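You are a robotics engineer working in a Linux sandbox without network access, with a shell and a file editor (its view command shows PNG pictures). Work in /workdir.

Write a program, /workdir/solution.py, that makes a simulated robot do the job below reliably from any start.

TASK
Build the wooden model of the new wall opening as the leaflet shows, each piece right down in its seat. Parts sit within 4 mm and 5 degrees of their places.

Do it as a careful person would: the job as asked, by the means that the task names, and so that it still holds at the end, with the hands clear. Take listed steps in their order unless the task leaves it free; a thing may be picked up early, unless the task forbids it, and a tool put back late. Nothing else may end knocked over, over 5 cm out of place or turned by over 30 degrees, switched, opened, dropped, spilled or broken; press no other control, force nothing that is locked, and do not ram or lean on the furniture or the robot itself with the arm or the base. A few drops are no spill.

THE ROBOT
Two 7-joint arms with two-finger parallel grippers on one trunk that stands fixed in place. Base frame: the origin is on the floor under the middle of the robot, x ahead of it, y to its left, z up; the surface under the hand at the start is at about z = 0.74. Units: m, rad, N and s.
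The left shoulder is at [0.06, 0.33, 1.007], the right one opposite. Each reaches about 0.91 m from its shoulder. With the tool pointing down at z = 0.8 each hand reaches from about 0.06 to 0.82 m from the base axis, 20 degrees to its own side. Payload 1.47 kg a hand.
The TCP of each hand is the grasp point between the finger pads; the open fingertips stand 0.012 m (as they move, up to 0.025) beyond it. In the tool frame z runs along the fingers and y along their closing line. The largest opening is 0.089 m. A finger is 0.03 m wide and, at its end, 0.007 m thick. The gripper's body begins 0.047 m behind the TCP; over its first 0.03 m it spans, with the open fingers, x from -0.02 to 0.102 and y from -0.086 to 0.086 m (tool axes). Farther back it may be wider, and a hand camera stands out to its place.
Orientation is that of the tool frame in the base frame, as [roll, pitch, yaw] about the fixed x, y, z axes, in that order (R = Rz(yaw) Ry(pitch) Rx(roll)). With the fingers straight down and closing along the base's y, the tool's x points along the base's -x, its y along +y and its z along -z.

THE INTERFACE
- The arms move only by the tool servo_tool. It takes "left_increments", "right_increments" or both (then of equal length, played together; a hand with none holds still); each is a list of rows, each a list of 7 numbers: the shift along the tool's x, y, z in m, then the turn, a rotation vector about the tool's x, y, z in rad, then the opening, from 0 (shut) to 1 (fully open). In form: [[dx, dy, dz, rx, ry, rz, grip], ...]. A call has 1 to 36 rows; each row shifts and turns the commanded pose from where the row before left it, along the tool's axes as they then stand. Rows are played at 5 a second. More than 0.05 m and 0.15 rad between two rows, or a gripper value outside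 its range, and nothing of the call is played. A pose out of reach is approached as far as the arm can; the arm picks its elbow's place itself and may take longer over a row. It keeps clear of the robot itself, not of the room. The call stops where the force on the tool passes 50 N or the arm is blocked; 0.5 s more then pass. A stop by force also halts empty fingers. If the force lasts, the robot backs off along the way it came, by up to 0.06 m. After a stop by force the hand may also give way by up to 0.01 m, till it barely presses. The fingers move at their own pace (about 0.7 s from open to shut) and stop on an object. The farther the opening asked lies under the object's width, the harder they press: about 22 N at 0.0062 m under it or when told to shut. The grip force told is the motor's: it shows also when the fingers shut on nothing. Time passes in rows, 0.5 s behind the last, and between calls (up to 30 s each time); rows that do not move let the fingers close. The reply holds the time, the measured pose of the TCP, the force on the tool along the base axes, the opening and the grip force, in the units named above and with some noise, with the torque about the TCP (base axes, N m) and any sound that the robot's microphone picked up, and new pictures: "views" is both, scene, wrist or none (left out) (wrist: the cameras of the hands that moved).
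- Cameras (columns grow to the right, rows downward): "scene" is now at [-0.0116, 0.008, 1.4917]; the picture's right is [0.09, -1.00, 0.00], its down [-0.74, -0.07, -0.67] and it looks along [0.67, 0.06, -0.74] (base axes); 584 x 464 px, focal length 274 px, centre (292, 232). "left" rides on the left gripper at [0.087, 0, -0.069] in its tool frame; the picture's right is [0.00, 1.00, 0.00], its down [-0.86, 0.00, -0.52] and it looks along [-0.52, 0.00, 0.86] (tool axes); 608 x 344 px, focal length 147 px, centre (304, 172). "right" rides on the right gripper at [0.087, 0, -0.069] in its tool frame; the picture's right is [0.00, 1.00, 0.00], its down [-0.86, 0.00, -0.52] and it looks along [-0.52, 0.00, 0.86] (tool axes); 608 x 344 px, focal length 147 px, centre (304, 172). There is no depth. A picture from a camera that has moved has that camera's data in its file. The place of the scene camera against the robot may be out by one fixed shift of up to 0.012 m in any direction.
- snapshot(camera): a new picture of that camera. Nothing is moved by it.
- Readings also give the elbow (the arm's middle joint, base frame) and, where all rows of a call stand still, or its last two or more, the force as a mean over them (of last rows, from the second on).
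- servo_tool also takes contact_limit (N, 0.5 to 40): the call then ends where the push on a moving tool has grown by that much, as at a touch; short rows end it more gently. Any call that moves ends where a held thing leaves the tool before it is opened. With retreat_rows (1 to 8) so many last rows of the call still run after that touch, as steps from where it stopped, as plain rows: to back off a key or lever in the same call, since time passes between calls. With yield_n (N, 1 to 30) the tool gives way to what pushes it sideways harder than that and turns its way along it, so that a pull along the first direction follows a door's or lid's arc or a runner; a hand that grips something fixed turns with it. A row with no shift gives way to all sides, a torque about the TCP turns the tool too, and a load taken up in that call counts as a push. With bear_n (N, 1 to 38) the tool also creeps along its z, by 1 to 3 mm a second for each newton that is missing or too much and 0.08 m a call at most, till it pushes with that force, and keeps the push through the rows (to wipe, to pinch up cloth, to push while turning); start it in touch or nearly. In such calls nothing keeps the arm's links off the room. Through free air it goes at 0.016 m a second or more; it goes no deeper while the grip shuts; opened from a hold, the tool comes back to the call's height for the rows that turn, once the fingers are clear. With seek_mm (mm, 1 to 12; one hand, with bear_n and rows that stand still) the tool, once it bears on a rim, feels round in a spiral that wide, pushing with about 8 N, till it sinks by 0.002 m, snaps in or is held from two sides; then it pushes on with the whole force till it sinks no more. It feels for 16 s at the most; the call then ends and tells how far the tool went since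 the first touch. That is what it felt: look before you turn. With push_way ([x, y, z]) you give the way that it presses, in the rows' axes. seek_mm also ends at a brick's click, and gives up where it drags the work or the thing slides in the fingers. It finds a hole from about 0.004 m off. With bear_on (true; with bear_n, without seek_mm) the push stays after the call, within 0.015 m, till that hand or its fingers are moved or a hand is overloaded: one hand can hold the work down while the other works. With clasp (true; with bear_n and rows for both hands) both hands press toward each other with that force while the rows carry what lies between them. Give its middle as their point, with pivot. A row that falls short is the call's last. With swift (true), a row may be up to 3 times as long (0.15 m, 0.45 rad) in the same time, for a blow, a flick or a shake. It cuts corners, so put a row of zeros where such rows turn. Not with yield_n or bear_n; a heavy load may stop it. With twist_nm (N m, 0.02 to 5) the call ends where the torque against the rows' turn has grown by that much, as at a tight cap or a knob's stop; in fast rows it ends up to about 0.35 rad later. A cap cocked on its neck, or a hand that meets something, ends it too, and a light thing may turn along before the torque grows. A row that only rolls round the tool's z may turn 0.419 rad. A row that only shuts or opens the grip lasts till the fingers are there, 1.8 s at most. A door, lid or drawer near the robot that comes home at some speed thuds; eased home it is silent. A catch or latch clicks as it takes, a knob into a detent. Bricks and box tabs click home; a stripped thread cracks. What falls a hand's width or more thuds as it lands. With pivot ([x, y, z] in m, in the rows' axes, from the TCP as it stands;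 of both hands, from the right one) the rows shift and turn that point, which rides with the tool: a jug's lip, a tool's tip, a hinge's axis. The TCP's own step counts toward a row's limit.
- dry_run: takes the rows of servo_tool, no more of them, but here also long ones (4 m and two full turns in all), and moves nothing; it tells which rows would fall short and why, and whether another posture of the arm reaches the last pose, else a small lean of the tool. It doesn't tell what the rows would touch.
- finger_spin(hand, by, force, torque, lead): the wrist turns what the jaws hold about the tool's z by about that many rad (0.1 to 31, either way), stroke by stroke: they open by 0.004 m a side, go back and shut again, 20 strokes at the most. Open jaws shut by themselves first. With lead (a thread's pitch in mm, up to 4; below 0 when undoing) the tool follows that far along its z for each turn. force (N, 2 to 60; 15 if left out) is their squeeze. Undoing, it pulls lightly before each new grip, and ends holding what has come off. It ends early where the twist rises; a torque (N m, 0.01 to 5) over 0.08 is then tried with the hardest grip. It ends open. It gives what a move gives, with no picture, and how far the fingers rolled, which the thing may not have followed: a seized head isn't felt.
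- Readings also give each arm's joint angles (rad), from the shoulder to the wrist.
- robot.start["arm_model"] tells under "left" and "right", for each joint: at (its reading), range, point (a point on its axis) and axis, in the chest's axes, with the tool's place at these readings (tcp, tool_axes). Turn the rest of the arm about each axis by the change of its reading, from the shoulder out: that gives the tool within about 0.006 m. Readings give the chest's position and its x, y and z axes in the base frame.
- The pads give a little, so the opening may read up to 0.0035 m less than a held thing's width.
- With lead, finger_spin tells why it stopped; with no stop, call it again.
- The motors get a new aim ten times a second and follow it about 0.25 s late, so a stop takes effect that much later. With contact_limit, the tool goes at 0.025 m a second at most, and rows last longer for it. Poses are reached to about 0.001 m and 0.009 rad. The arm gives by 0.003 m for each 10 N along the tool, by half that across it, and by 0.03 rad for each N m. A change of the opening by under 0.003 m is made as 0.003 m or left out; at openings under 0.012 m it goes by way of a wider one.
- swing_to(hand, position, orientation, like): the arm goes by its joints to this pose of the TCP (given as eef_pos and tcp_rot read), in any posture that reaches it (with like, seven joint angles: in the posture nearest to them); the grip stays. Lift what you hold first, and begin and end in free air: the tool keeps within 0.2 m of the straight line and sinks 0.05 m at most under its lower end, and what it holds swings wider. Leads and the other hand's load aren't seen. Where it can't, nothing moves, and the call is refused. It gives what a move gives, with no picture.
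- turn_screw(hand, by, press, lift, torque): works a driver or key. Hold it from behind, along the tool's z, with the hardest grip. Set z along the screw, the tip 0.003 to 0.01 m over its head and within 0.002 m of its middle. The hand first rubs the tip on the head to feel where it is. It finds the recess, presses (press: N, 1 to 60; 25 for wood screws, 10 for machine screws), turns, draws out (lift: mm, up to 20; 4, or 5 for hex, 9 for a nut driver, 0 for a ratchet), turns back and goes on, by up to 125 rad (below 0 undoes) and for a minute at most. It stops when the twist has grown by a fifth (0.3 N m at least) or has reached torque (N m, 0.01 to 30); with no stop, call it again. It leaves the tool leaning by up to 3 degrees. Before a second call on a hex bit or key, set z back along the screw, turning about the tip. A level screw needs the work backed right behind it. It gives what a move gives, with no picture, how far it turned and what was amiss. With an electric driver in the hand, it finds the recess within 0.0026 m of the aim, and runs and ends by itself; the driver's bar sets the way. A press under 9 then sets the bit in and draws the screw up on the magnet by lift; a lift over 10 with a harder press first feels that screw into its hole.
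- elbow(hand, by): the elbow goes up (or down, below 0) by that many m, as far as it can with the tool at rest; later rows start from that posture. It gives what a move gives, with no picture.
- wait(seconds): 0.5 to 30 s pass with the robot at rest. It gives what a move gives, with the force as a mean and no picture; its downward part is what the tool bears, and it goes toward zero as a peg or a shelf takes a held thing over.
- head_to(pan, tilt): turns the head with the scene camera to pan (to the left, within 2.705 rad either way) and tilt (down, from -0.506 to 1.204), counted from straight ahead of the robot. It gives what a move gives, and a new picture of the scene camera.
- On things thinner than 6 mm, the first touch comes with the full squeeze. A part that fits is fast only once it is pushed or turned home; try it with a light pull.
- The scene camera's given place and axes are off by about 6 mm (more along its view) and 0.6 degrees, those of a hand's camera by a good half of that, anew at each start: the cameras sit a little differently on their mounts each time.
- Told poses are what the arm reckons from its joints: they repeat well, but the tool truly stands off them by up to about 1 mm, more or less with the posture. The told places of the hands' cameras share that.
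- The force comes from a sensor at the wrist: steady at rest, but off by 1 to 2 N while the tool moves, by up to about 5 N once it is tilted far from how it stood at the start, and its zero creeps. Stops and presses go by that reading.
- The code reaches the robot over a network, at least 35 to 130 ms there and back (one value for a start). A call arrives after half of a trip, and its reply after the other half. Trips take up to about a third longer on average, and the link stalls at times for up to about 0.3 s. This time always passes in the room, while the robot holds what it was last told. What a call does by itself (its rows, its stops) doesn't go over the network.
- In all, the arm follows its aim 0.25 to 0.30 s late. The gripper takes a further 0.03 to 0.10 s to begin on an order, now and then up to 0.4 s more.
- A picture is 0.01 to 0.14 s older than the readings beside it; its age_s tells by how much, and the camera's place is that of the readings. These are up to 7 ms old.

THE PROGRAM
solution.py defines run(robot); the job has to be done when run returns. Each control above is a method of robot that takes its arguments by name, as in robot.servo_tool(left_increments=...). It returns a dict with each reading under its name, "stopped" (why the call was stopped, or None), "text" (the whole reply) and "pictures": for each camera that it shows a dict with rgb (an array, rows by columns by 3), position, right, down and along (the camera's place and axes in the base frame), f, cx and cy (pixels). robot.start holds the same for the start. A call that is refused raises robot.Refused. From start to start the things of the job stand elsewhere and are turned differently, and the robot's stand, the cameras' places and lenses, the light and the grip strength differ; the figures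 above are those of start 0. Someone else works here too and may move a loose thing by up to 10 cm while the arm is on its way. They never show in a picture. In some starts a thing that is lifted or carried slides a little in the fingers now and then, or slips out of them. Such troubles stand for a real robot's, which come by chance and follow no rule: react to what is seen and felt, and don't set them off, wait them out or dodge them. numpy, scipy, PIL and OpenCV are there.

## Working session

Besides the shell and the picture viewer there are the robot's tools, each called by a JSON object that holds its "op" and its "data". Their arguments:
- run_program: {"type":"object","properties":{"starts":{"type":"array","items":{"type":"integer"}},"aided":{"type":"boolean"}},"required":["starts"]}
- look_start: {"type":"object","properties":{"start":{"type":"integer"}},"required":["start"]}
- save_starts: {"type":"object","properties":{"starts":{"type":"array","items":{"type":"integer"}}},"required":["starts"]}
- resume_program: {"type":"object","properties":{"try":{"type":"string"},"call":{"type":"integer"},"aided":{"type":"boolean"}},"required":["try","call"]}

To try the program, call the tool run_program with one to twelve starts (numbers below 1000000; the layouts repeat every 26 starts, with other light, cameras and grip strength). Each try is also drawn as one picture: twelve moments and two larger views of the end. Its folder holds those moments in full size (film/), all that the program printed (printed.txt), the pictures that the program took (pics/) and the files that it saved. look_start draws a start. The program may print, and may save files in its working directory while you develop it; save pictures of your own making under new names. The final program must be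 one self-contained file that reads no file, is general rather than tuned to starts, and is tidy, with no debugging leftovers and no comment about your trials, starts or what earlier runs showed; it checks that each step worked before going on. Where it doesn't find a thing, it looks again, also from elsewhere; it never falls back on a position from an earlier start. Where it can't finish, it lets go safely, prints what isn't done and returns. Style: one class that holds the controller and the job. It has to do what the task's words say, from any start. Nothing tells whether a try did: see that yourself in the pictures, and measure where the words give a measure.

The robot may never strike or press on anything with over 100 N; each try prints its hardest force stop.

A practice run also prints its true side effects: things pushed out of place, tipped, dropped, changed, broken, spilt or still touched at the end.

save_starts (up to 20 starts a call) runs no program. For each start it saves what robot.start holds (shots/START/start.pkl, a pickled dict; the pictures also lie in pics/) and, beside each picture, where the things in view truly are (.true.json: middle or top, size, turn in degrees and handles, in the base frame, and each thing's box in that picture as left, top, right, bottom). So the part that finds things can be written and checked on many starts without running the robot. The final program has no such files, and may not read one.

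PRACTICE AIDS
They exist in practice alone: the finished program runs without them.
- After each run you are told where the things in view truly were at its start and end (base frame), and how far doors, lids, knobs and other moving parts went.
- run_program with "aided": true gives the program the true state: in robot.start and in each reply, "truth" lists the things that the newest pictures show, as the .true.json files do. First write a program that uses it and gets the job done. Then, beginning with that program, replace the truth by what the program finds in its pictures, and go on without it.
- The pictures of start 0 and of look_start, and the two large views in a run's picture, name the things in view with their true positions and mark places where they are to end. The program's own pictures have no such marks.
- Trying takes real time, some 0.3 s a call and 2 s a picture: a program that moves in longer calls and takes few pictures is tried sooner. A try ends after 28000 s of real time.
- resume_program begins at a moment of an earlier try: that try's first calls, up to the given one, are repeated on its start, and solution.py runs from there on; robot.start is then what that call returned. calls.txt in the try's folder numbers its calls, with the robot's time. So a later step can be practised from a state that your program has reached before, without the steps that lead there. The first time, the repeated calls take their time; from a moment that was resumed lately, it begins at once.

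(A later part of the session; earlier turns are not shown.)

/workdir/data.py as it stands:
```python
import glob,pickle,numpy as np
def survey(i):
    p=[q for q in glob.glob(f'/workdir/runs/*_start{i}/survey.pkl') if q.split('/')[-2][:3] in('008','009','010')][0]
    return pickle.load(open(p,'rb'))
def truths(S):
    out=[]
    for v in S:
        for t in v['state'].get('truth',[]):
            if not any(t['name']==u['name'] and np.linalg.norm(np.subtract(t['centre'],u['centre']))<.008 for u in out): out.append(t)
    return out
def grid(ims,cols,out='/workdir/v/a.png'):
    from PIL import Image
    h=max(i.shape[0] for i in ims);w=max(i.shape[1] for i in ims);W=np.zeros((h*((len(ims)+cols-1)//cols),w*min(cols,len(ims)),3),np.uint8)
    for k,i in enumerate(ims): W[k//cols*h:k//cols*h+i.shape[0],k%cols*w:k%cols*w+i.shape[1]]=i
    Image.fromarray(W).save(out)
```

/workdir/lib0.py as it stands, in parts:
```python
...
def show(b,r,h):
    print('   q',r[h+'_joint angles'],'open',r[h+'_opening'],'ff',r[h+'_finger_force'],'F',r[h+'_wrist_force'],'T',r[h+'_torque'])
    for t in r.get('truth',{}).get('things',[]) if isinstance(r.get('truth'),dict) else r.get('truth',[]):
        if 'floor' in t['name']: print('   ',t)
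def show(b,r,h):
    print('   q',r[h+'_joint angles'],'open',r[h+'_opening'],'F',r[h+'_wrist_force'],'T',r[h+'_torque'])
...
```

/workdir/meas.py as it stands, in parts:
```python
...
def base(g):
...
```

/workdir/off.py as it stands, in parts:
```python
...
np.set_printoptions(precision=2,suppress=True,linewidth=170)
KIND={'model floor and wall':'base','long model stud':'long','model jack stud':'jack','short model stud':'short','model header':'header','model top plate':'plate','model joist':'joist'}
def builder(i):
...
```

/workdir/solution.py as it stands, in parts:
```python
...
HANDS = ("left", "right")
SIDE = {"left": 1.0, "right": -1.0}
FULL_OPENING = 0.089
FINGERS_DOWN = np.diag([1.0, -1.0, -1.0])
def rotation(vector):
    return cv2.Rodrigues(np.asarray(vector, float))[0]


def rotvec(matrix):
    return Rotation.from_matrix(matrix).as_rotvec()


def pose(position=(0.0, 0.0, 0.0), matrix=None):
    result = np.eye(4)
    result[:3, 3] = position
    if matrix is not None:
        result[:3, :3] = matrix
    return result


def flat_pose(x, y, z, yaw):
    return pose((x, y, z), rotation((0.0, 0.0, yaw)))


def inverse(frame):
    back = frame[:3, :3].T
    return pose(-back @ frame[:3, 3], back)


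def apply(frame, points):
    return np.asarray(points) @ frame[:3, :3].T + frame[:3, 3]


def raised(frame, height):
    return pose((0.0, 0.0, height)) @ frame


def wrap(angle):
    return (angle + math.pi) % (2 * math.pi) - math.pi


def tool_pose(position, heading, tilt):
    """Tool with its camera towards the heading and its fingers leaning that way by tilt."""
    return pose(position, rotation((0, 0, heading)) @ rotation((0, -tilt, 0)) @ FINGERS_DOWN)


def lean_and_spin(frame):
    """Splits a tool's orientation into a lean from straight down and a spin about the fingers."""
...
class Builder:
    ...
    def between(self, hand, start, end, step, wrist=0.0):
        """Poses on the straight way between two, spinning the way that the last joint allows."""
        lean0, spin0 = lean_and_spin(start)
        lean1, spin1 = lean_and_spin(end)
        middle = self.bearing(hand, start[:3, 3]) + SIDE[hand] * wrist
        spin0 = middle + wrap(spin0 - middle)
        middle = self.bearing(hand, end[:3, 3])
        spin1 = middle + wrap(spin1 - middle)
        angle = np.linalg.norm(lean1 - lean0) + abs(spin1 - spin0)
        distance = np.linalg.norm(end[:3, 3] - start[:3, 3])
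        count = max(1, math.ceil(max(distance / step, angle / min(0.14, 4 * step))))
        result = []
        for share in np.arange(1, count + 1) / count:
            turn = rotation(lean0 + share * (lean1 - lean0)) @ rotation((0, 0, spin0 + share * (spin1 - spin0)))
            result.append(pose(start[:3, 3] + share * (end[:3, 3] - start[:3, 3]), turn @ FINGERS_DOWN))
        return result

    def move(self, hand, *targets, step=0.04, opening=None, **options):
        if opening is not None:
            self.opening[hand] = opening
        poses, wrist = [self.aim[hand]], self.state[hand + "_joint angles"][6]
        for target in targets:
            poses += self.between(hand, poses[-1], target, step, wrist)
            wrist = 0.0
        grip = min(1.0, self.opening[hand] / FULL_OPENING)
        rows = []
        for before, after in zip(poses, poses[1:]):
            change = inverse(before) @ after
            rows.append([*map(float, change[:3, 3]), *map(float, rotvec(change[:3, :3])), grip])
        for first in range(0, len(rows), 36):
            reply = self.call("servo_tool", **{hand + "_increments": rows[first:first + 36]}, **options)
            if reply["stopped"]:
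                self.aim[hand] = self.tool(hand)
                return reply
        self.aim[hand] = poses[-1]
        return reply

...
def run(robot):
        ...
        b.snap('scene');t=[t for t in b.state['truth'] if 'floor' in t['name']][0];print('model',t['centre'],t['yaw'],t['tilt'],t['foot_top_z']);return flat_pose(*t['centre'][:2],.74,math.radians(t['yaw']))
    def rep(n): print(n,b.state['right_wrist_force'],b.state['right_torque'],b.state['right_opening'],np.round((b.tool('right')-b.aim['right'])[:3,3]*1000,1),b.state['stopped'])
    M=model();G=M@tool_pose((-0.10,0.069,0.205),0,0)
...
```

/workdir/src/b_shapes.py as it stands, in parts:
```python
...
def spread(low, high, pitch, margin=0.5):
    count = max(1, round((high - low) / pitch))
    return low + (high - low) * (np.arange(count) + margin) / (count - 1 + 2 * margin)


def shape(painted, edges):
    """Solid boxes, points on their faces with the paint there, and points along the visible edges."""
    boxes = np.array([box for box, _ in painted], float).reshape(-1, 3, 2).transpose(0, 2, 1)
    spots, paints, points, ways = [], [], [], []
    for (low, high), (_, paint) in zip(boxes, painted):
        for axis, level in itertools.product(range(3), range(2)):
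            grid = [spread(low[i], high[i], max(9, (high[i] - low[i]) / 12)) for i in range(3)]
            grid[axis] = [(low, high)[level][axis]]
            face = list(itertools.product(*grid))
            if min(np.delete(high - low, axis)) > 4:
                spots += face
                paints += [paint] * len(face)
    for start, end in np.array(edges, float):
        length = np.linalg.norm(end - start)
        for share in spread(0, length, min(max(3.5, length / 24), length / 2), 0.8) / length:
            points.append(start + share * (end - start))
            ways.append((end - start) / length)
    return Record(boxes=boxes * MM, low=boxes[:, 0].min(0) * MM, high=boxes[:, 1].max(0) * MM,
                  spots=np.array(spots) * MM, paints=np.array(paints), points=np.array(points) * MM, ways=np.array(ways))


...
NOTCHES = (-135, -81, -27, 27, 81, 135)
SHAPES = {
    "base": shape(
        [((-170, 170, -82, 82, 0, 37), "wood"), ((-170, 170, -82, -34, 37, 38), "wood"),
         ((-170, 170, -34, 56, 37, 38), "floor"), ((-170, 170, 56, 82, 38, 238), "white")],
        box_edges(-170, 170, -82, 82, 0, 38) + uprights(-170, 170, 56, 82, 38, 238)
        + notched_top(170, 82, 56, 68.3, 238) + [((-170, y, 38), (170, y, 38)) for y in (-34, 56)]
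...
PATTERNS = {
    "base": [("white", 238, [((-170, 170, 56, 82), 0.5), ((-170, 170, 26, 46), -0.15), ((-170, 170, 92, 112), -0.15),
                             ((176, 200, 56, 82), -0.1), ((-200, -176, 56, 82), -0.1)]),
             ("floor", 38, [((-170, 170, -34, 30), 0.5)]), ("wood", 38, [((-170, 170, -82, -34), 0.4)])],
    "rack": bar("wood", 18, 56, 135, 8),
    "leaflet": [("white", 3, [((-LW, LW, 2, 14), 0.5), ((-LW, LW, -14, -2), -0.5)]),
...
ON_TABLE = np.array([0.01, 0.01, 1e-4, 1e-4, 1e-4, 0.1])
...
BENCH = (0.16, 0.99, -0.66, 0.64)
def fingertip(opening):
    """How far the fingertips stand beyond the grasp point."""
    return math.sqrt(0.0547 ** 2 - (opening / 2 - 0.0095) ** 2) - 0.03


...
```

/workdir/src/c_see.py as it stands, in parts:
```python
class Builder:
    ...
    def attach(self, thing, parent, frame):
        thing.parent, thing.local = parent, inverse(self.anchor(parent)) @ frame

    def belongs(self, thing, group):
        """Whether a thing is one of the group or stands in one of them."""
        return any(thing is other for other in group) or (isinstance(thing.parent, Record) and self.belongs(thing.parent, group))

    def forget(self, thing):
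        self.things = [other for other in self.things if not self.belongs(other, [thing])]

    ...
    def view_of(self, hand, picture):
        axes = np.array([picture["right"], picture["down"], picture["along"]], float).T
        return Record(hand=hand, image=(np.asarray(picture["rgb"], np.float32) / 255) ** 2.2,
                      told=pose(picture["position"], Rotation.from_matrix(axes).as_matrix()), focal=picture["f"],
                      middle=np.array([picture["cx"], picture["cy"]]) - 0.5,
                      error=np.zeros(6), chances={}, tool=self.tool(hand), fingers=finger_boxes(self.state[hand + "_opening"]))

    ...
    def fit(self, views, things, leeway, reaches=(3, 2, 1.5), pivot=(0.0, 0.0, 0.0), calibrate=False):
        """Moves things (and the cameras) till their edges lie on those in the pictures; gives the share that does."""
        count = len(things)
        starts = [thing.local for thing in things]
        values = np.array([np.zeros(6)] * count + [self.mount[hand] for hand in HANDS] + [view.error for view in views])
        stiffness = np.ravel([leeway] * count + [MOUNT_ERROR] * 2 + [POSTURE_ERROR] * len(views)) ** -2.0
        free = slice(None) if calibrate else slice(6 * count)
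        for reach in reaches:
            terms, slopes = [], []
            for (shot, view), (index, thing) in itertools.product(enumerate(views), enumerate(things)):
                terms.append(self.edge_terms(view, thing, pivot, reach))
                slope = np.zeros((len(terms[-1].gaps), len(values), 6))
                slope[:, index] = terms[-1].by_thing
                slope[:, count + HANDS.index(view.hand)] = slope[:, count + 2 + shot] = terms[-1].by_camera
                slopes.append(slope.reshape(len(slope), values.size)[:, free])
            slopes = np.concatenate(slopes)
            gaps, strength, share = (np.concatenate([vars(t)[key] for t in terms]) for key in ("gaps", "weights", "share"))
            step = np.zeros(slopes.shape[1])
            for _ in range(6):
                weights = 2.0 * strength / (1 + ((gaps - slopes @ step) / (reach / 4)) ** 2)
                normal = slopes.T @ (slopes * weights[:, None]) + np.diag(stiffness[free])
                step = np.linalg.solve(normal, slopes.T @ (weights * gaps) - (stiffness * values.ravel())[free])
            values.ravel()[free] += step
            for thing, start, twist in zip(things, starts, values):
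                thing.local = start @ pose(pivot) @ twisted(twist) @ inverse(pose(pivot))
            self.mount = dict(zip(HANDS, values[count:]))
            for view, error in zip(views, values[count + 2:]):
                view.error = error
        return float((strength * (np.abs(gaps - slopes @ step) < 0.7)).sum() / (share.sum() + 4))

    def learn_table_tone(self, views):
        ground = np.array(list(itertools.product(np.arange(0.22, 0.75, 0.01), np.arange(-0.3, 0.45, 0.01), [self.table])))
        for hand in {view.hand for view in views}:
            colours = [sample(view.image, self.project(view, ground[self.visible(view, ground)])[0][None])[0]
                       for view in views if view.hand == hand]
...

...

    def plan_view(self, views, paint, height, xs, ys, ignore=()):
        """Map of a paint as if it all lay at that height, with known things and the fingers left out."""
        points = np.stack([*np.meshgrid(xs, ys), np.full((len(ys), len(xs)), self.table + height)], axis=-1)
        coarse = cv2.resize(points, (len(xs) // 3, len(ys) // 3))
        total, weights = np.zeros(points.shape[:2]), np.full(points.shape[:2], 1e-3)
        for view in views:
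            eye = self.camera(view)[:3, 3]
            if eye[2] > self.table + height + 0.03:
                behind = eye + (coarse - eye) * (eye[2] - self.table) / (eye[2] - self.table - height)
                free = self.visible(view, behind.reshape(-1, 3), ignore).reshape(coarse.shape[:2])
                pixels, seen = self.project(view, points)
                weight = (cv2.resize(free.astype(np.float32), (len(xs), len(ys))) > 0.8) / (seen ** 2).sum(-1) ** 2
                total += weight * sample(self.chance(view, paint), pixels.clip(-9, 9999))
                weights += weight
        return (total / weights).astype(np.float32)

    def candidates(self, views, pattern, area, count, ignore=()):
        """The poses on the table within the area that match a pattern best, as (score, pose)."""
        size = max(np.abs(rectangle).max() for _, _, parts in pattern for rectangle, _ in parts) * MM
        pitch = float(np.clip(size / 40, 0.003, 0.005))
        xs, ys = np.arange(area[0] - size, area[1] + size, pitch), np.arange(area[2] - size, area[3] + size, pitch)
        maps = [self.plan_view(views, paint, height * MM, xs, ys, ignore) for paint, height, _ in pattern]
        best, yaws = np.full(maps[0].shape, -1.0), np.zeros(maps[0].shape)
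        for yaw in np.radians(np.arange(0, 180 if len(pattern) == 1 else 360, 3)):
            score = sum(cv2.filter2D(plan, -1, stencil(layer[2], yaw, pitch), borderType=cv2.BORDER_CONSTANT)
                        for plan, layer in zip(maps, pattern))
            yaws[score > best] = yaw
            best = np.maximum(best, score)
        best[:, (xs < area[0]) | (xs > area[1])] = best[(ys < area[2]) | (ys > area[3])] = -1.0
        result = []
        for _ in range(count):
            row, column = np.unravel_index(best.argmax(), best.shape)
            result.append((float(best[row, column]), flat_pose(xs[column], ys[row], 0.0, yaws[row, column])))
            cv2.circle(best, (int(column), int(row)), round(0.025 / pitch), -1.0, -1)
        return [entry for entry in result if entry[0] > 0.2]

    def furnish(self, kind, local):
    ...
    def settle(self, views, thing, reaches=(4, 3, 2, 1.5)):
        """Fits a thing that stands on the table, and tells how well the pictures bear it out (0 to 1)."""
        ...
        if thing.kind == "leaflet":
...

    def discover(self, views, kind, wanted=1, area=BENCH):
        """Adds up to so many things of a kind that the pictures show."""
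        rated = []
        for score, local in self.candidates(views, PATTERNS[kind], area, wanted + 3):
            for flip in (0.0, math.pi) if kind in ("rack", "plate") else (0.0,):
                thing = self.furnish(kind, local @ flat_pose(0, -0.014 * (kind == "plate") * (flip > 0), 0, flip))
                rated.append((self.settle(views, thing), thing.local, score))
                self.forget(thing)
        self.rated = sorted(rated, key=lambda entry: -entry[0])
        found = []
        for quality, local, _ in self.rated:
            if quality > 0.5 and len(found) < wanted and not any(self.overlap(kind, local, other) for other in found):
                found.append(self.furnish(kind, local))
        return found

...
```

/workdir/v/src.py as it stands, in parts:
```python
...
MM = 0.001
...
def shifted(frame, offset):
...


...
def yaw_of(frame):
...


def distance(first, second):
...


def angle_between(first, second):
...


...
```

View /workdir/v/a.png

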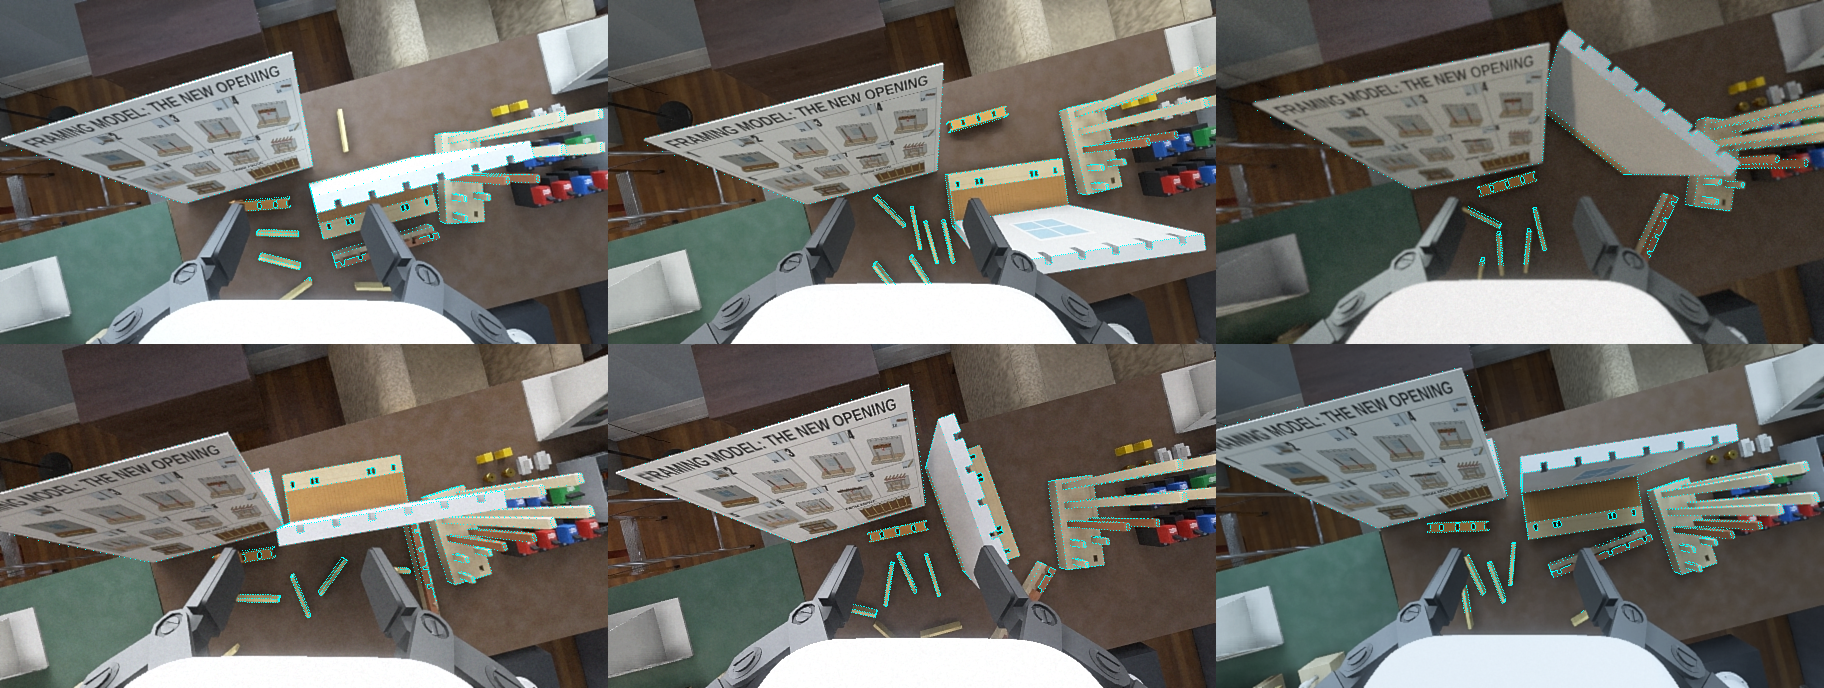

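```bash
cd /workdir && python - <<'E'
p='src/c_see.py';s=open(p).read()
s=s.replace('''            result.append((float(best[row, column]), flat_pose(xs[column], ys[row], 0.0, yaws[row, column])))
            cv2.circle(best, (int(column), int(row)), round(0.025 / pitch), -1.0, -1)
        return [entry for entry in result if entry[0] > 0.2]
''','''            if best[row, column] > 0.25:
                result.append(flat_pose(xs[column], ys[row], 0.0, yaws[row, column]))
                x0, x1, y0, y1 = pattern[0][2][0][0]
                extent = ((x1 - x0 + 30) * MM / pitch, (y1 - y0 + 30) * MM / pitch)
                cv2.ellipse(best, ((float(column), float(row)), extent, math.degrees(yaws[row, column])), -1.0, -1)
        return result
''').replace("match a pattern best, as (score, pose).","match a pattern best.")
i=s.index("    def discover(")
s=s[:i]+'''    def sightings(self, views, kind, area, count):
        """Fitted poses where a thing of that kind may stand, as (quality, pose), the best first."""
        _, _, y0, y1 = PATTERNS[kind][0][2][0][0]
        flips = [np.eye(4)] + [flat_pose(0, (y0 + y1) * MM, 0, math.pi)] * (kind in ("base", "rack", "plate"))
        rated = []
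        for local, flip in itertools.product(self.candidates(views, PATTERNS[kind], area, count), flips):
            thing = self.furnish(kind, local @ flip)
            rated.append((self.settle(views, thing), thing.local))
            self.forget(thing)
        return sorted(rated, key=lambda entry: -entry[0])

    def discover(self, views, kind, wanted=1, least=0.6):
        """Adds up to so many things of a kind that the pictures show."""
        found = []
        for quality, local in self.sightings(views, kind, BENCH, wanted + 2):
            self.note(kind, round(quality, 2), local[:2, 3])
            if quality > least and len(found) < wanted and not any(self.overlap(kind, local, other) for other in found):
                found.append(self.furnish(kind, local))
        return found

    def overlap(self, kind, local, other):
        spots = apply(inverse(other.local) @ local, SHAPES[kind].spots)
        return np.mean(((spots > other.shape.low - 0.003) & (spots < other.shape.high + 0.003)).all(1)) > 0.2

    def note(self, *words):
        pass

    def of_kind(self, *kinds):
        return [thing for thing in self.things if thing.kind in kinds]

    def look(self, hand):
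        self.move(hand, self.aim[hand])
        return self.view_of(hand, self.call("snapshot", camera=hand)["pictures"][hand])

'''
s=s.replace("candidates(self, views, pattern, area, count, ignore=())","candidates(self, views, pattern, area, count)").replace("xs, ys, ignore)","xs, ys)").replace("xs, ys, ignore=())","xs, ys)").replace("behind.reshape(-1, 3), ignore)","behind.reshape(-1, 3))")
open(p,'w').write(s)

p='src/b_shapes.py';s=open(p).read()
s=s.replace('''    return Record(boxes=boxes * MM,''','''    balls = [(*middle, 0.6 * min(high - low)) for low, high in boxes if min(high - low) < 40 and max(high - low) > 40
             for middle in itertools.product(*(spread(low[i], high[i], max(9, 0.7 * min(high - low))) for i in range(3)))]
    return Record(boxes=boxes * MM, balls=np.array(balls) * MM,''')
s+='''
# The hand as balls (x, y, z, radius) in the tool frame, and the ways to hold the pieces.

HAND_BODY = np.array([(3, y, -66, 24) for y in (-30, -10, 10, 30)] + [(0, y, -100, 32) for y in (-20, 20)]
                     + [(0, 0, z, 44) for z in (-140, -180, -220, -255)]
                     + [(88, 0, -78, 22), (60, 0, -110, 14), (-48, 0, -95, 22)]) * MM


def hand_balls(opening):
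    inner, tip = opening / 2, fingertip(opening)
    balls = [(x, inner + 0.0035, tip - back, 0.004) for x in (-0.012, -0.004, 0.004, 0.012) for back in (0.003, 0.012, 0.021)]
    balls += [(x, inner + 0.008, tip - back, 0.009) for x in (-0.007, 0.007) for back in (0.036, 0.05)]
    balls += list(np.linspace((0, inner + 0.014, tip - 0.052, 0.01), (0, 0.043 + 0.37 * opening, -0.045 - 0.25 * opening, 0.01), 4))
    return np.concatenate([balls, np.array(balls) * (1, -1, 1, 1), HAND_BODY])


STUDS = ("jack", "long", "short")
# width between the fingers, the piece's axis across them, how deep it sinks into its seat
GRIPS = {
    "jack": Record(width=0.010, across=0, depth=0.030),
    "long": Record(width=0.010, across=0, depth=0.030),
    "short": Record(width=0.010, across=0, depth=0.011),
    "joist": Record(width=0.010, across=0, depth=0.014),
    "header": Record(width=0.028, across=1, depth=0.070),
    "plate": Record(width=0.032, across=1, depth=0.013),
}
STEPS = ([("jack", x, -50, 8) for x in (75, -75)] + [("long", x, -50, 8) for x in (88, -88)] + [("header", 0, -50, 148)]
         + [("short", x, -50, 165) for x in (48, 0, -48)] + [("long", x, -50, 8) for x in (145, -145)]
         + [("plate", 0, -50, 205)] + [("joist", x, 4, 224) for x in NOTCHES])
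HALF_TURN = flat_pose(0, 0, 0, math.pi)


def grips_for(kind, leaning):
    """Tool poses in a piece's frame, as (cost, pose, roll); a roll swings the piece upright as the fingers shut."""
    size = SHAPES[kind].high
    length = 1 - GRIPS[kind].across
    shares = (0.0,) if kind in STUDS else (0.0, 0.3, -0.3, 0.55, -0.55, 0.78, -0.78) if leaning else (0.0, 0.25, -0.25, 0.5, -0.5)
    rolls = (0.0, 0.12, -0.12, 0.24, -0.24, 0.36, -0.36, 0.5, -0.5) if leaning and kind not in STUDS else (0.0,)
    result = []
    for flip, share, tilt, roll in itertools.product((0, 1), shares, (0.0, 0.1, 0.2, 0.3, 0.4, 0.5, 0.6, 0.7), rolls):
        position = np.zeros(3)
        position[length] = share * size[length]
        position[2] = size[2] - 0.012 * (kind != "short") if kind in STUDS else 0.003 + 0.0245 * math.cos(tilt) + 0.016 * math.sin(tilt)
        cost = 4 * (tilt - 0.25) ** 2 + 12 * abs(position[length]) + 5 * abs(roll)
        result.append((cost, tool_pose(position, (length / 2 + flip) * math.pi, tilt), roll))
    return sorted(result, key=lambda entry: entry[0])


class Trouble(Exception):
    """A step did not work out."""

'''
open(p,'w').write(s)
E
cat > src/d_move.py <<'E'
    # ---- moving

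    def call(self, control, **arguments):
        reply = getattr(self.robot, control)(**arguments)
        self.state.update(reply)
        return reply

    def held(self, hand):
        return next((thing for thing in self.things if thing.parent == hand), None)

    def force(self, hand):
        return np.array(self.state[hand + "_wrist_force"], float)

    def bearing(self, hand, position):
        return math.atan2(position[1] - self.shoulder[hand][1], position[0] - self.shoulder[hand][0])

    def posture(self, hand, tool):
        """The arm behind a tool pose with its elbow up: its stretch, two wrist angles and balls along the forearm."""
        axis, shoulder = tool[:3, 2], self.shoulder[hand]
        out = tool[:3, 3] - 0.247 * axis - shoulder
        radial = out - (out @ axis) * axis
        radial /= np.linalg.norm(radial)
        wrist = out - 0.076 * radial
        stretch = float(np.linalg.norm(wrist))
        slope = math.acos(min(1.0, (0.3512 ** 2 + stretch ** 2 - 0.2976 ** 2) / (0.7024 * stretch))) - math.asin(wrist[2] / stretch)
        forearm = np.r_[wrist[:2] / np.linalg.norm(wrist[:2]) * math.cos(slope), -math.sin(slope)]
        return Record(stretch=stretch, spin=math.atan2(radial @ tool[:3, 1], radial @ tool[:3, 0]),
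                      bend=math.atan2(forearm @ radial, forearm @ axis),
                      balls=np.array([(*(shoulder + wrist - back * forearm), 0.052) for back in (0.0, 0.07, 0.14)]))

    def strain(self, hand, tool):
        """How awkward a tool pose is for an arm; infinite where it is out of reach."""
        arm = self.posture(hand, tool)
        if not 0.17 < arm.stretch < 0.64 or abs(arm.spin) > 2.5 or tool[1, 3] * SIDE[hand] < -0.26:
            return math.inf
        return 20 * max(0.0, arm.stretch - 0.6) + 0.08 * arm.spin ** 2 + 3 * max(0.0, 0.35 - arm.bend)

    def obstacles(self, ignore=()):
        things = [thing for thing in self.things if not self.belongs(thing, ignore) and thing.parent not in HANDS]
        backs = np.array([inverse(self.frame(thing)) for thing in things for _ in thing.shape.boxes]).reshape(-1, 4, 4)
        boxes = np.array([box for thing in things for box in thing.shape.boxes]).reshape(-1, 2, 3)
        return Record(turns=backs[:, :3, :3].reshape(-1, 3).T, shifts=backs[:, :3, 3] - boxes.mean(1), halves=(boxes[:, 1] - boxes[:, 0]) / 2)

    def gaps(self, balls, obstacles):
        """Distance from each ball to the nearest obstacle."""
        inside = np.abs((balls[:, :3] @ obstacles.turns).reshape(len(balls), -1, 3) + obstacles.shifts) - obstacles.halves
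        return np.sqrt((np.maximum(inside, 0) ** 2).sum(2).min(1, initial=1.0)) - balls[:, 3]

    def clearance(self, hand, tools, balls, obstacles, table=True):
        """The least room round balls that ride with the tool, and round the forearm, over these tool poses."""
        placed = np.concatenate([np.c_[apply(tool, balls[:, :3]), balls[:, 3]] for tool in tools]
                                + [self.posture(hand, tool).balls for tool in tools])
        floor = (placed[:, 2] - placed[:, 3]).min() - self.table if table else math.inf
        return min(float(self.gaps(placed, obstacles).min()), floor)

    def load_balls(self, hand):
        piece = self.held(hand)
        if piece is None:
            return hand_balls(self.opening[hand])
        own = np.c_[apply(piece.local, piece.shape.balls[:, :3]), piece.shape.balls[:, 3]]
        return np.concatenate([hand_balls(self.state[hand + "_opening"]), own])

    def between(self, hand, start, end, step, wrist=0.0):
        """Poses on the straight way between two, spinning the way that the last joint allows."""
        lean0, spin0 = lean_and_spin(start)
        lean1, spin1 = lean_and_spin(end)
        middle = self.bearing(hand, start[:3, 3]) + SIDE[hand] * wrist
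        spin0 = middle + wrap(spin0 - middle)
        middle = self.bearing(hand, end[:3, 3])
        spin1 = spin0 + wrap(spin1 - spin0) if angle_between(start, end) < 0.2 else middle + wrap(spin1 - middle)
        angle = np.linalg.norm(lean1 - lean0) + abs(spin1 - spin0)
        count = max(1, math.ceil(max(distance(start, end) / step, angle / min(0.14, 5 * step)) - 1e-6))
        result = []
        for share in np.arange(1, count + 1) / count:
            turn = rotation(lean0 + share * (lean1 - lean0)) @ rotation((0, 0, spin0 + share * (spin1 - spin0)))
            result.append(pose(start[:3, 3] + share * (end[:3, 3] - start[:3, 3]), turn @ FINGERS_DOWN))
        return result

    def path(self, hand, targets, step):
        poses, wrist = [self.aim[hand]], self.state[hand + "_joint angles"][6]
        for target in targets:
            poses += self.between(hand, poses[-1], target, step, wrist)
            wrist = 0.0
        return poses

    def move(self, hand, *targets, step=0.04, opening=None, **options):
        """Goes straight through the targets; gives why it was stopped, or None."""
        if opening is not None:
            self.opening[hand] = opening
        poses = self.path(hand, targets, step)
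        grip = min(1.0, self.opening[hand] / FULL_OPENING)
        changes = [inverse(before) @ after for before, after in zip(poses, poses[1:])]
        rows = [[*map(float, change[:3, 3]), *map(float, rotvec(change[:3, :3])), grip] for change in changes]
        for first in range(0, len(rows), 36):
            stopped = self.call("servo_tool", **{hand + "_increments": rows[first:first + 36]}, **options)["stopped"]
            self.aim[hand] = poses[min(first + 36, len(rows))]
            if not stopped and (distance(self.aim[hand], self.tool(hand)) > 0.012 or angle_between(self.aim[hand], self.tool(hand)) > 0.08):
                stopped = "the arm fell short"
            if stopped:
                self.aim[hand] = self.tool(hand)
                return stopped
        return None

    def set_fingers(self, hand, opening):
        self.move(hand, self.aim[hand], opening=opening)

    def within_reach(self, hand, tool, height):
        tool = raised(tool, height - tool[2, 3])
        bearing = self.bearing(hand, tool[:3, 3])
        for _ in range(30):
            if self.posture(hand, tool).stretch < 0.625:
                break
            tool = shifted(tool, (-0.01 * math.cos(bearing), -0.01 * math.sin(bearing), 0.0))
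        return tool

    def routes(self, hand, start, goal):
        """Ways to the goal as lists of poses, the plain ones first."""
        yield [goal]
        top = max(start[2, 3], goal[2, 3])
        for height in top + np.array([0.0, 0.04, 0.08, 0.13, 0.19, 0.26, 0.33]):
            yield [self.within_reach(hand, start, height), self.within_reach(hand, goal, height), goal]
        chance = np.random.default_rng(0)
        for _ in range(150):
            height = top + chance.uniform(0.0, 0.3)
            ends = []
            for end in (start, goal):
                side = shifted(end, chance.uniform((-0.15, -0.12, 0.0), (0.04, 0.12, 0.0)))
                ends.append([self.within_reach(hand, side, end[2, 3] + chance.uniform(0, 1) ** 2 * (height - end[2, 3])),
                             self.within_reach(hand, side, height)])
            yield ends[0] + ends[1][::-1] + [goal]

    def travel(self, hand, goal):
        """Goes to the goal through free air."""
        start, balls, obstacles = self.aim[hand], self.load_balls(hand), self.obstacles()
        spare = [self.clearance(hand, [end], balls, obstacles) for end in (start, goal)]
        best, best_margin = None, -math.inf
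        for route in self.routes(hand, start, goal):
            margin = math.inf
            for tool in self.path(hand, route, 0.015)[1:]:
                wanted = min(0.028, *(room - 0.002 + 0.2 * distance(tool, end) for room, end in zip(spare, (start, goal))))
                stretch = self.posture(hand, tool).stretch
                margin = min(margin, self.clearance(hand, [tool], balls, obstacles) - wanted, 0.645 - stretch, stretch - 0.15)
                if margin <= best_margin:
                    break
            if margin > best_margin:
                best, best_margin = route, margin
            if best_margin >= 0:
                break
        self.note("route", len(best), round(best_margin, 3))
        if best_margin < -0.012:
            raise Trouble("no free way for the %s hand" % hand)
        stopped = self.move(hand, *best)
        if stopped:
            raise Trouble("the %s hand was stopped on its way: %s" % (hand, stopped))

    def park(self, hand):
        goal = tool_pose((0.30, 0.54 * SIDE[hand], 1.14), 0.3 * SIDE[hand], 0.2)
        if distance(self.aim[hand], goal) > 0.02:
            self.travel(hand, goal)

    def use(self, hand):
        self.park(HANDS[1 - HANDS.index(hand)])

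    def steer(self, hand, target, points):
        """Nudges the tool till these points, given in its frame, are where the target pose has them."""
        for _ in range(5):
            miss = apply(target, points) - apply(self.tool(hand), points)
            self.note("steer", (miss * 1000).round(1).tolist())
            if np.abs(miss[:, :2]).max() < 0.0004 and np.abs(miss[:, 2]).max() < 0.001:
                break
            nudged = target @ inverse(self.tool(hand)) @ self.aim[hand]
            if self.move(hand, nudged, nudged, step=0.01):
                raise Trouble("the %s hand was stopped while lining up" % hand)

E
cat > src/e_job.py <<'E'
    # ---- taking stock

    def survey(self):
        for hand in HANDS:
            self.move(hand, raised(self.aim[hand], max(0.0, 1.12 - self.aim[hand][2, 3])))
        views = []
        for hand in HANDS:
            self.use(hand)
            side = SIDE[hand]
            for x, y, z, heading, tilt in ((0.42, 0.27, 1.10, 0.0, 0.54), (0.74, 0.18, 1.10, -0.25, 0.6),
                                           (0.56, 0.04, 1.09, -1.9, 0.3), (0.50, 0.14, 1.09, 1.35, 0.3)):
                self.travel(hand, tool_pose((x, y * side, z), heading * side, tilt))
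                views.append(self.look(hand))
        self.learn_table_tone(views)
        self.base = self.discover(views, "base", least=0.35)[0]
        self.fit(views, [self.base], ON_TABLE, (4, 3, 2), calibrate=True)
        self.rack = self.discover(views, "rack")[0]
        self.discover(views, "leaflet")
        for kind, wanted in (("plate", 1), ("header", 1), ("joist", 6)):
            self.discover(views, kind, wanted)
        support = self.fit(views, self.of_kind("base", "rack", "plate", "header", "joist"), ON_TABLE, (2, 2, 1.5, 1.5), calibrate=True)
        self.note("survey", support, self.mount)

    # ---- planning

    def open_width(self, kind):
        return GRIPS[kind].width + 0.022

    def seat_frame(self, seat):
        return self.frame(self.base) @ seat.local

    def stance_cost(self, hand, tool, heights, opening, obstacles):
        """What it costs to come straight down on a tool pose from these heights."""
        tools = [raised(tool, height) for height in heights]
        cost = max(self.strain(hand, each) for each in tools)
        if cost < math.inf:
            room = self.clearance(hand, tools, hand_balls(opening), obstacles, table=False)
            cost += math.inf if room < 0.002 else 100 * max(0.0, 0.012 - room)
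        return cost

    def pick_pose(self, piece, grip, roll):
        if not roll:
            return self.frame(piece) @ grip
        middle = pose((0.0, 0.0, piece.shape.high[2] / 2))
        tool = self.frame(piece) @ middle @ pose(matrix=rotation(roll * np.eye(3)[1 - GRIPS[piece.kind].across])) @ inverse(middle) @ grip
        balls = hand_balls(self.open_width(piece.kind))
        lowest = (apply(tool, balls[:, :3])[:, 2] - balls[:, 3]).min() - self.table
        return tool @ pose((0.0, 0.0, min(0.0, (0.002 - lowest) / tool[2, 2])))

    def best_transfer(self, piece, goals, leaning=False):
        """The cheapest hand and grip that take a piece from where it is to one of the goal frames."""
        obstacles, width = self.obstacles([piece]), GRIPS[piece.kind].width
        best = None
        for base_cost, grip, roll in grips_for(piece.kind, leaning):
            if best and base_cost > best.cost:
                break
            pick = self.pick_pose(piece, grip, roll)
            for hand, goal in itertools.product(HANDS, goals):
                if self.strain(hand, pick) + self.strain(hand, goal @ grip) + base_cost >= (best.cost if best else math.inf):
                    continue
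                cost = (base_cost + self.stance_cost(hand, pick, (0.0, 0.025, 0.05), width + 0.022, obstacles)
                        + self.stance_cost(hand, goal @ grip, (0.0, 0.025, GRIPS[piece.kind].depth + 0.03), width + 0.014, obstacles))
                if cost < (best.cost if best else math.inf):
                    best = Record(cost=cost, hand=hand, piece=piece, grip=grip, roll=roll, goal=goal)
        return best

    def seat_frames(self, seat):
        frame = self.seat_frame(seat)
        return [frame] if seat.kind == "plate" else [frame, frame @ HALF_TURN]

    # ---- handling

    def recheck(self, view, piece):
        if piece.kind in STUDS:
            quality = self.fit([view], [self.rack], ON_TABLE * 0.3)
            own = self.fit([view], [piece], np.array([5e-4, 5e-4, 3e-4, 0.01, 0.01, 0.02]))
            self.note("recheck", quality, own)
        else:
            quality = self.settle([view], piece)
            self.note("recheck", quality)
        return quality > 0.5

    def take(self, plan):
        hand, piece = plan.hand, plan.piece
        self.use(hand)
        self.opening[hand] = self.open_width(piece.kind)
        self.travel(hand, raised(self.pick_pose(piece, plan.grip, plan.roll), 0.05))
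        if not self.recheck(self.look(hand), piece):
            raise Trouble("the %s is not where it was" % piece.kind)
        target = self.pick_pose(piece, plan.grip, plan.roll)
        if self.move(hand, raised(target, 0.045), raised(target, 0.003), step=0.005, contact_limit=6):
            raise Trouble("the fingers met something")
        self.steer(hand, target, np.array([(0.0, 0.0, 0.01)]))
        self.set_fingers(hand, 0.0)
        self.note("shut", self.state[hand + "_opening"], self.force(hand))
        if abs(self.state[hand + "_opening"] - GRIPS[piece.kind].width) > 0.004:
            raise Trouble("the fingers missed the %s" % piece.kind)
        self.clasp(hand, piece)
        stopped = self.move(hand, raised(self.aim[hand], 0.035), step=0.005, contact_limit=8)
        if stopped:
            raise Trouble("the %s did not come up: %s" % (piece.kind, stopped))

    def clasp(self, hand, piece):
        """The pads square a piece and centre it between them."""
        local = inverse(self.tool(hand)) @ self.frame(piece)
        across = local[:3, GRIPS[piece.kind].across]
        axis = np.cross(across, (0.0, math.copysign(1.0, across[1]), 0.0))
        size = max(np.linalg.norm(axis), 1e-9)
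        pads = pose((0.0, 0.0, 0.012))
        local = pads @ pose(matrix=rotation(axis / size * math.asin(min(1.0, size)))) @ inverse(pads) @ local
        local[1, 3] = 0.0
        piece.parent, piece.local = hand, local

    def check_grip(self, view, piece):
        leeway = np.array([0.001, 0.001, 0.001, 0.004, 0.004, 0.004])
        across = GRIPS[piece.kind].across
        leeway[across], leeway[3 + across] = 0.0003, 0.015
        before = piece.local
        support = self.fit([view], [piece], leeway, pivot=inverse(piece.local)[:3, 3])
        change = inverse(before) @ piece.local
        self.note("grip", round(support, 2), (change[:3, 3] * 1000).round(1), (rotvec(change[:3, :3]) * 1000).round(0))
        return support

    def key_points(self, piece):
        """The points of a piece that meet its seat first."""
        if piece.kind in STUDS:
            return np.zeros((1, 3))
        end = np.eye(3)[1 - GRIPS[piece.kind].across] * piece.shape.high
        return np.array([end, -end])

    def insert(self, hand, piece, seat, flip):
        depth = GRIPS[piece.kind].depth
        self.travel(hand, raised(self.seat_frame(seat) @ flip, depth + 0.02) @ inverse(piece.local))
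        view = self.look(hand)
        before = self.base.local
        support = self.fit([view], [self.base], ON_TABLE * 0.3)
        self.note("base", round(support, 2), ((self.base.local - before)[:2, 3] * 1000).round(1), round(wrap(yaw_of(self.base.local) - yaw_of(before)) * 1000))
        self.check_grip(view, piece)
        goal = self.seat_frame(seat) @ flip
        points = apply(piece.local, self.key_points(piece))
        entry = raised(goal, depth + 0.003) @ inverse(piece.local)
        self.move(hand, entry, step=0.01)
        self.steer(hand, entry, points)

        def height():
            return self.frame(piece)[2, 3] - goal[2, 3]

        for stop, step in ((depth - 0.008, 0.001), (0.003, 0.003), (-0.003, 0.001)):
            if height() > stop:
                stopped = self.move(hand, raised(self.aim[hand], stop - height()), step=step, contact_limit=5)
                self.note("down", round(height() * 1000, 1), self.force(hand), stopped)
                if stopped:
                    break
        if height() > 0.004:
            raise Trouble("the %s stuck %.0f mm above its seat" % (piece.kind, height() / MM))
        self.set_fingers(hand, GRIPS[piece.kind].width + 0.014)
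        self.attach(piece, self.base, goal)
        piece.seat, seat.piece = seat, piece
        self.move(hand, raised(self.aim[hand], 0.055), step=0.015)
        view = self.look(hand)
        self.fit([view], [self.base], ON_TABLE * 0.3)
        before = piece.local
        support = self.fit([view], [piece], np.array([0.001, 0.001, 0.002, 0.01, 0.01, 0.01]))
        change = inverse(before) @ piece.local
        self.note("seated", round(support, 2), (change[:3, 3] * 1000).round(1), (rotvec(change[:3, :3]) * 1000).round(0))
        piece.local = before

    def install(self, seat):
        plans = [self.best_transfer(piece, self.seat_frames(seat)) for piece in self.of_kind(seat.kind) if piece.seat is None]
        plans = [plan for plan in plans if plan]
        if not plans:
            raise Trouble("no %s within reach" % seat.kind)
        plan = min(plans, key=lambda each: each.cost)
        self.note("plan", seat.kind, plan.hand, round(plan.cost, 2), round(math.acos(-plan.grip[2, 2]), 2), plan.grip[:3, 3])
        flip = inverse(self.seat_frame(seat)) @ plan.goal
        self.take(plan)
        self.insert(plan.hand, plan.piece, seat, flip)

    def build(self):
        self.survey()
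        self.seats = [Record(kind=kind, local=pose(np.array(place) * MM), piece=None) for kind, *place in STEPS]
        for seat in self.seats:
            self.install(seat)
        for hand in HANDS:
            self.park(hand)


def run(robot):
    Builder(robot).build()
E
cat > dev.py <<'E'


# ---------------- development only ----------------
import pickle,time,sys,traceback,os
np.set_printoptions(precision=3,suppress=True,linewidth=200)
KIND={'model floor and wall':'base','long model stud':'long','model jack stud':'jack','short model stud':'short','model header':'header','model top plate':'plate','model joist':'joist'}
class Dev(Builder):
    n=0;shots=0
    def note(self,*w):
        LOG.write('%4d %6.1f '%(self.n,self.state['time_s'])+' '.join(('%.2f'%x if isinstance(x,float) else str(x)) for x in w)+'\n');LOG.flush()
    def call(self,control,**a):
        self.n+=1;r=Builder.call(self,control,**a)
        if r['stopped']: self.note('STOP',r['stopped'][:150])
        return r
    def look(self,hand):
        v=Builder.look(self,hand);self.shots+=1
        me={k:x for k,x in vars(self).items() if k not in('robot','views','recent')};me['state']={k:x for k,x in self.state.items() if k not in('pictures','text')}
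        pic=self.state['pictures'][hand]
        pickle.dump((me,hand,dict(pic)),open('look%04d.pkl'%self.n,'wb'))
        for t in self.state.get('truth') or []:
            k=KIND.get(t['name']);c=np.array(t['centre'])
            L=[(np.linalg.norm(apply(self.frame(u),(u.shape.low+u.shape.high)/2)-c),u.number,u) for u in self.of_kind(k)]
            if L:
                d,_,u=min(L)
                if d>.0028 or u.parent in HANDS or t['tilt']>1: self.note('   truth',k,u.number,'held' if u.parent in HANDS else '',((c-apply(self.frame(u),(u.shape.low+u.shape.high)/2))*1000).round(1),'tilt',t['tilt'],'dyaw %.1f'%((t['yaw']-math.degrees(yaw_of(self.frame(u)))+90)%180-90))
        return v
    def survey(self):
        Builder.survey(self);E=[]
        for t in self.state.get('truth') or []:
            L=[np.array(t['centre'])[:2]-self.frame(u)[:2,3] for u in self.of_kind(KIND.get(t['name']))]
            if L: E.append(min(L,key=np.linalg.norm))
        if E: self.note('calibration',np.mean(E,0)*1000,np.std(E,0)*1000)
    def verdict(self):
        T=[]
        for tilt in (0.85,):
            for t in self.call('head_to',pan=0.0,tilt=tilt).get('truth') or []: T.append(t)
        B=[t for t in T if 'floor' in t['name']]
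        if not B: return
        M=self.frame(self.base);out=[]
        for s in self.seats:
            c=apply(M@s.local,(SHAPES[s.kind].low+SHAPES[s.kind].high)/2)
            L=[(np.linalg.norm(t['centre']-c),i) for i,t in enumerate(T) if KIND.get(t['name'])==s.kind]
            out.append('%.0f/%d'%(min(L)[0]*1000,T[min(L)[1]]['tilt']) if L else '?')
        print('seat errors',*out)
def run(robot):
    global LOG
    LOG=open('log.txt','w');b=Dev(robot);t0=time.time()
    try: b.build()
    except Exception as e:
        LOG.write(traceback.format_exc());print('EXC',repr(e),traceback.format_exc().splitlines()[-3].strip()[:80])
    try: b.verdict()
    except Exception as e: print(repr(e))
    print('real %.0f s, cpu %.0f, looks %d'%(time.time()-t0,time.process_time(),b.shots))
E
cat > build.sh <<'E'
#!/bin/sh
cd /workdir
if [ "$1" = final ]; then cat src/*.py | python strip.py > solution.py; else cat src/*.py dev.py $1 > solution.py; fi
python -c "import ast;ast.parse(open('/workdir/solution.py').read())"
E
chmod +x build.sh; ./build.sh
```

```text
(no output)
```

{"op": "run_program", "data": {"starts": [0], "aided": true}}

```text
start 0: the program ran to its end; ended at 424 s after 256 calls; force stops 0; side effects: none; picture: runs/012_start0/film.png
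truly, at the start (base frame, m): model floor and wall middle [0.637, -0.01, 0.859], turned -90.0 degrees; long model stud middle [0.729, -0.341, 0.849], turned -101.0 degrees; long model stud middle [0.742, -0.278, 0.849], turned -101.0 degrees; long model stud middle [0.674, -0.33, 0.849], turned -101.0 degrees; long model stud middle [0.687, -0.267, 0.849], turned -101.0 degrees; model jack stud middle [0.619, -0.319, 0.814], turned -101.0 degrees; model jack stud middle [0.632, -0.256, 0.814], turned -101.0 degrees; short model stud middle [0.564, -0.308, 0.771], turned -101.0 degrees; short model stud middle [0.577, -0.246, 0.771], turned -101.0 degrees; short model stud middle [0.522, -0.235, 0.771], turned -101.0 degrees; model header middle [0.696, 0.32, 0.754], turned -100.0 degrees; model top plate middle [0.482, -0.013, 0.756], turned -88.0 degrees; model joist middle [0.362, 0.039, 0.751], turned -15.0 degrees; model joist middle [0.403, 0.289, 0.751], turned 22.0 degrees; model joist middle [0.551, 0.508, 0.751], turned -136.0 degrees; model joist middle [0.509, 0.307, 0.751], turned -28.0 degrees
truly, at the end (base frame, m): model floor and wall middle [0.637, -0.01, 0.859], turned -90.0 degrees; long model stud middle [0.587, -0.098, 0.849], turned -90.0 degrees; long model stud middle [0.587, -0.155, 0.849], turned -90.0 degrees; long model stud middle [0.587, 0.078, 0.849], turned -90.0 degrees; long model stud middle [0.587, 0.135, 0.849], turned -90.0 degrees; model jack stud middle [0.587, -0.085, 0.814], turned -90.0 degrees; model jack stud middle [0.587, 0.065, 0.814], turned -90.0 degrees; short model stud middle [0.587, -0.057, 0.927], turned -90.0 degrees; model header middle [0.587, -0.009, 0.898], turned 90.0 degrees; model top plate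 middle [0.413, 0.056, 0.756], turned -86.0 degrees; model joist middle [0.362, 0.039, 0.751], turned -15.0 degrees; model joist middle [0.403, 0.289, 0.751], turned 22.0 degrees; model joist middle [0.551, 0.508, 0.751], turned -136.0 degrees; model joist middle [0.509, 0.307, 0.751], turned -28.0 degrees; model joist middle [0.595, 0.291, 0.751], turned -16.0 degrees; stud holder middle [0.626, -0.288, 0.752], turned -101.0 degrees
EXC Trouble('the plate is not where it was') File "solution.py", line 842, in take
seat errors 4/0 4/0 4/0 4/0 4/0 5/0 5/0 5/0 4/0 4/0 277/0 325/0 312/0 308/0 313/0 327/0 349/0
real 480 s, cpu 13, looks 39
```

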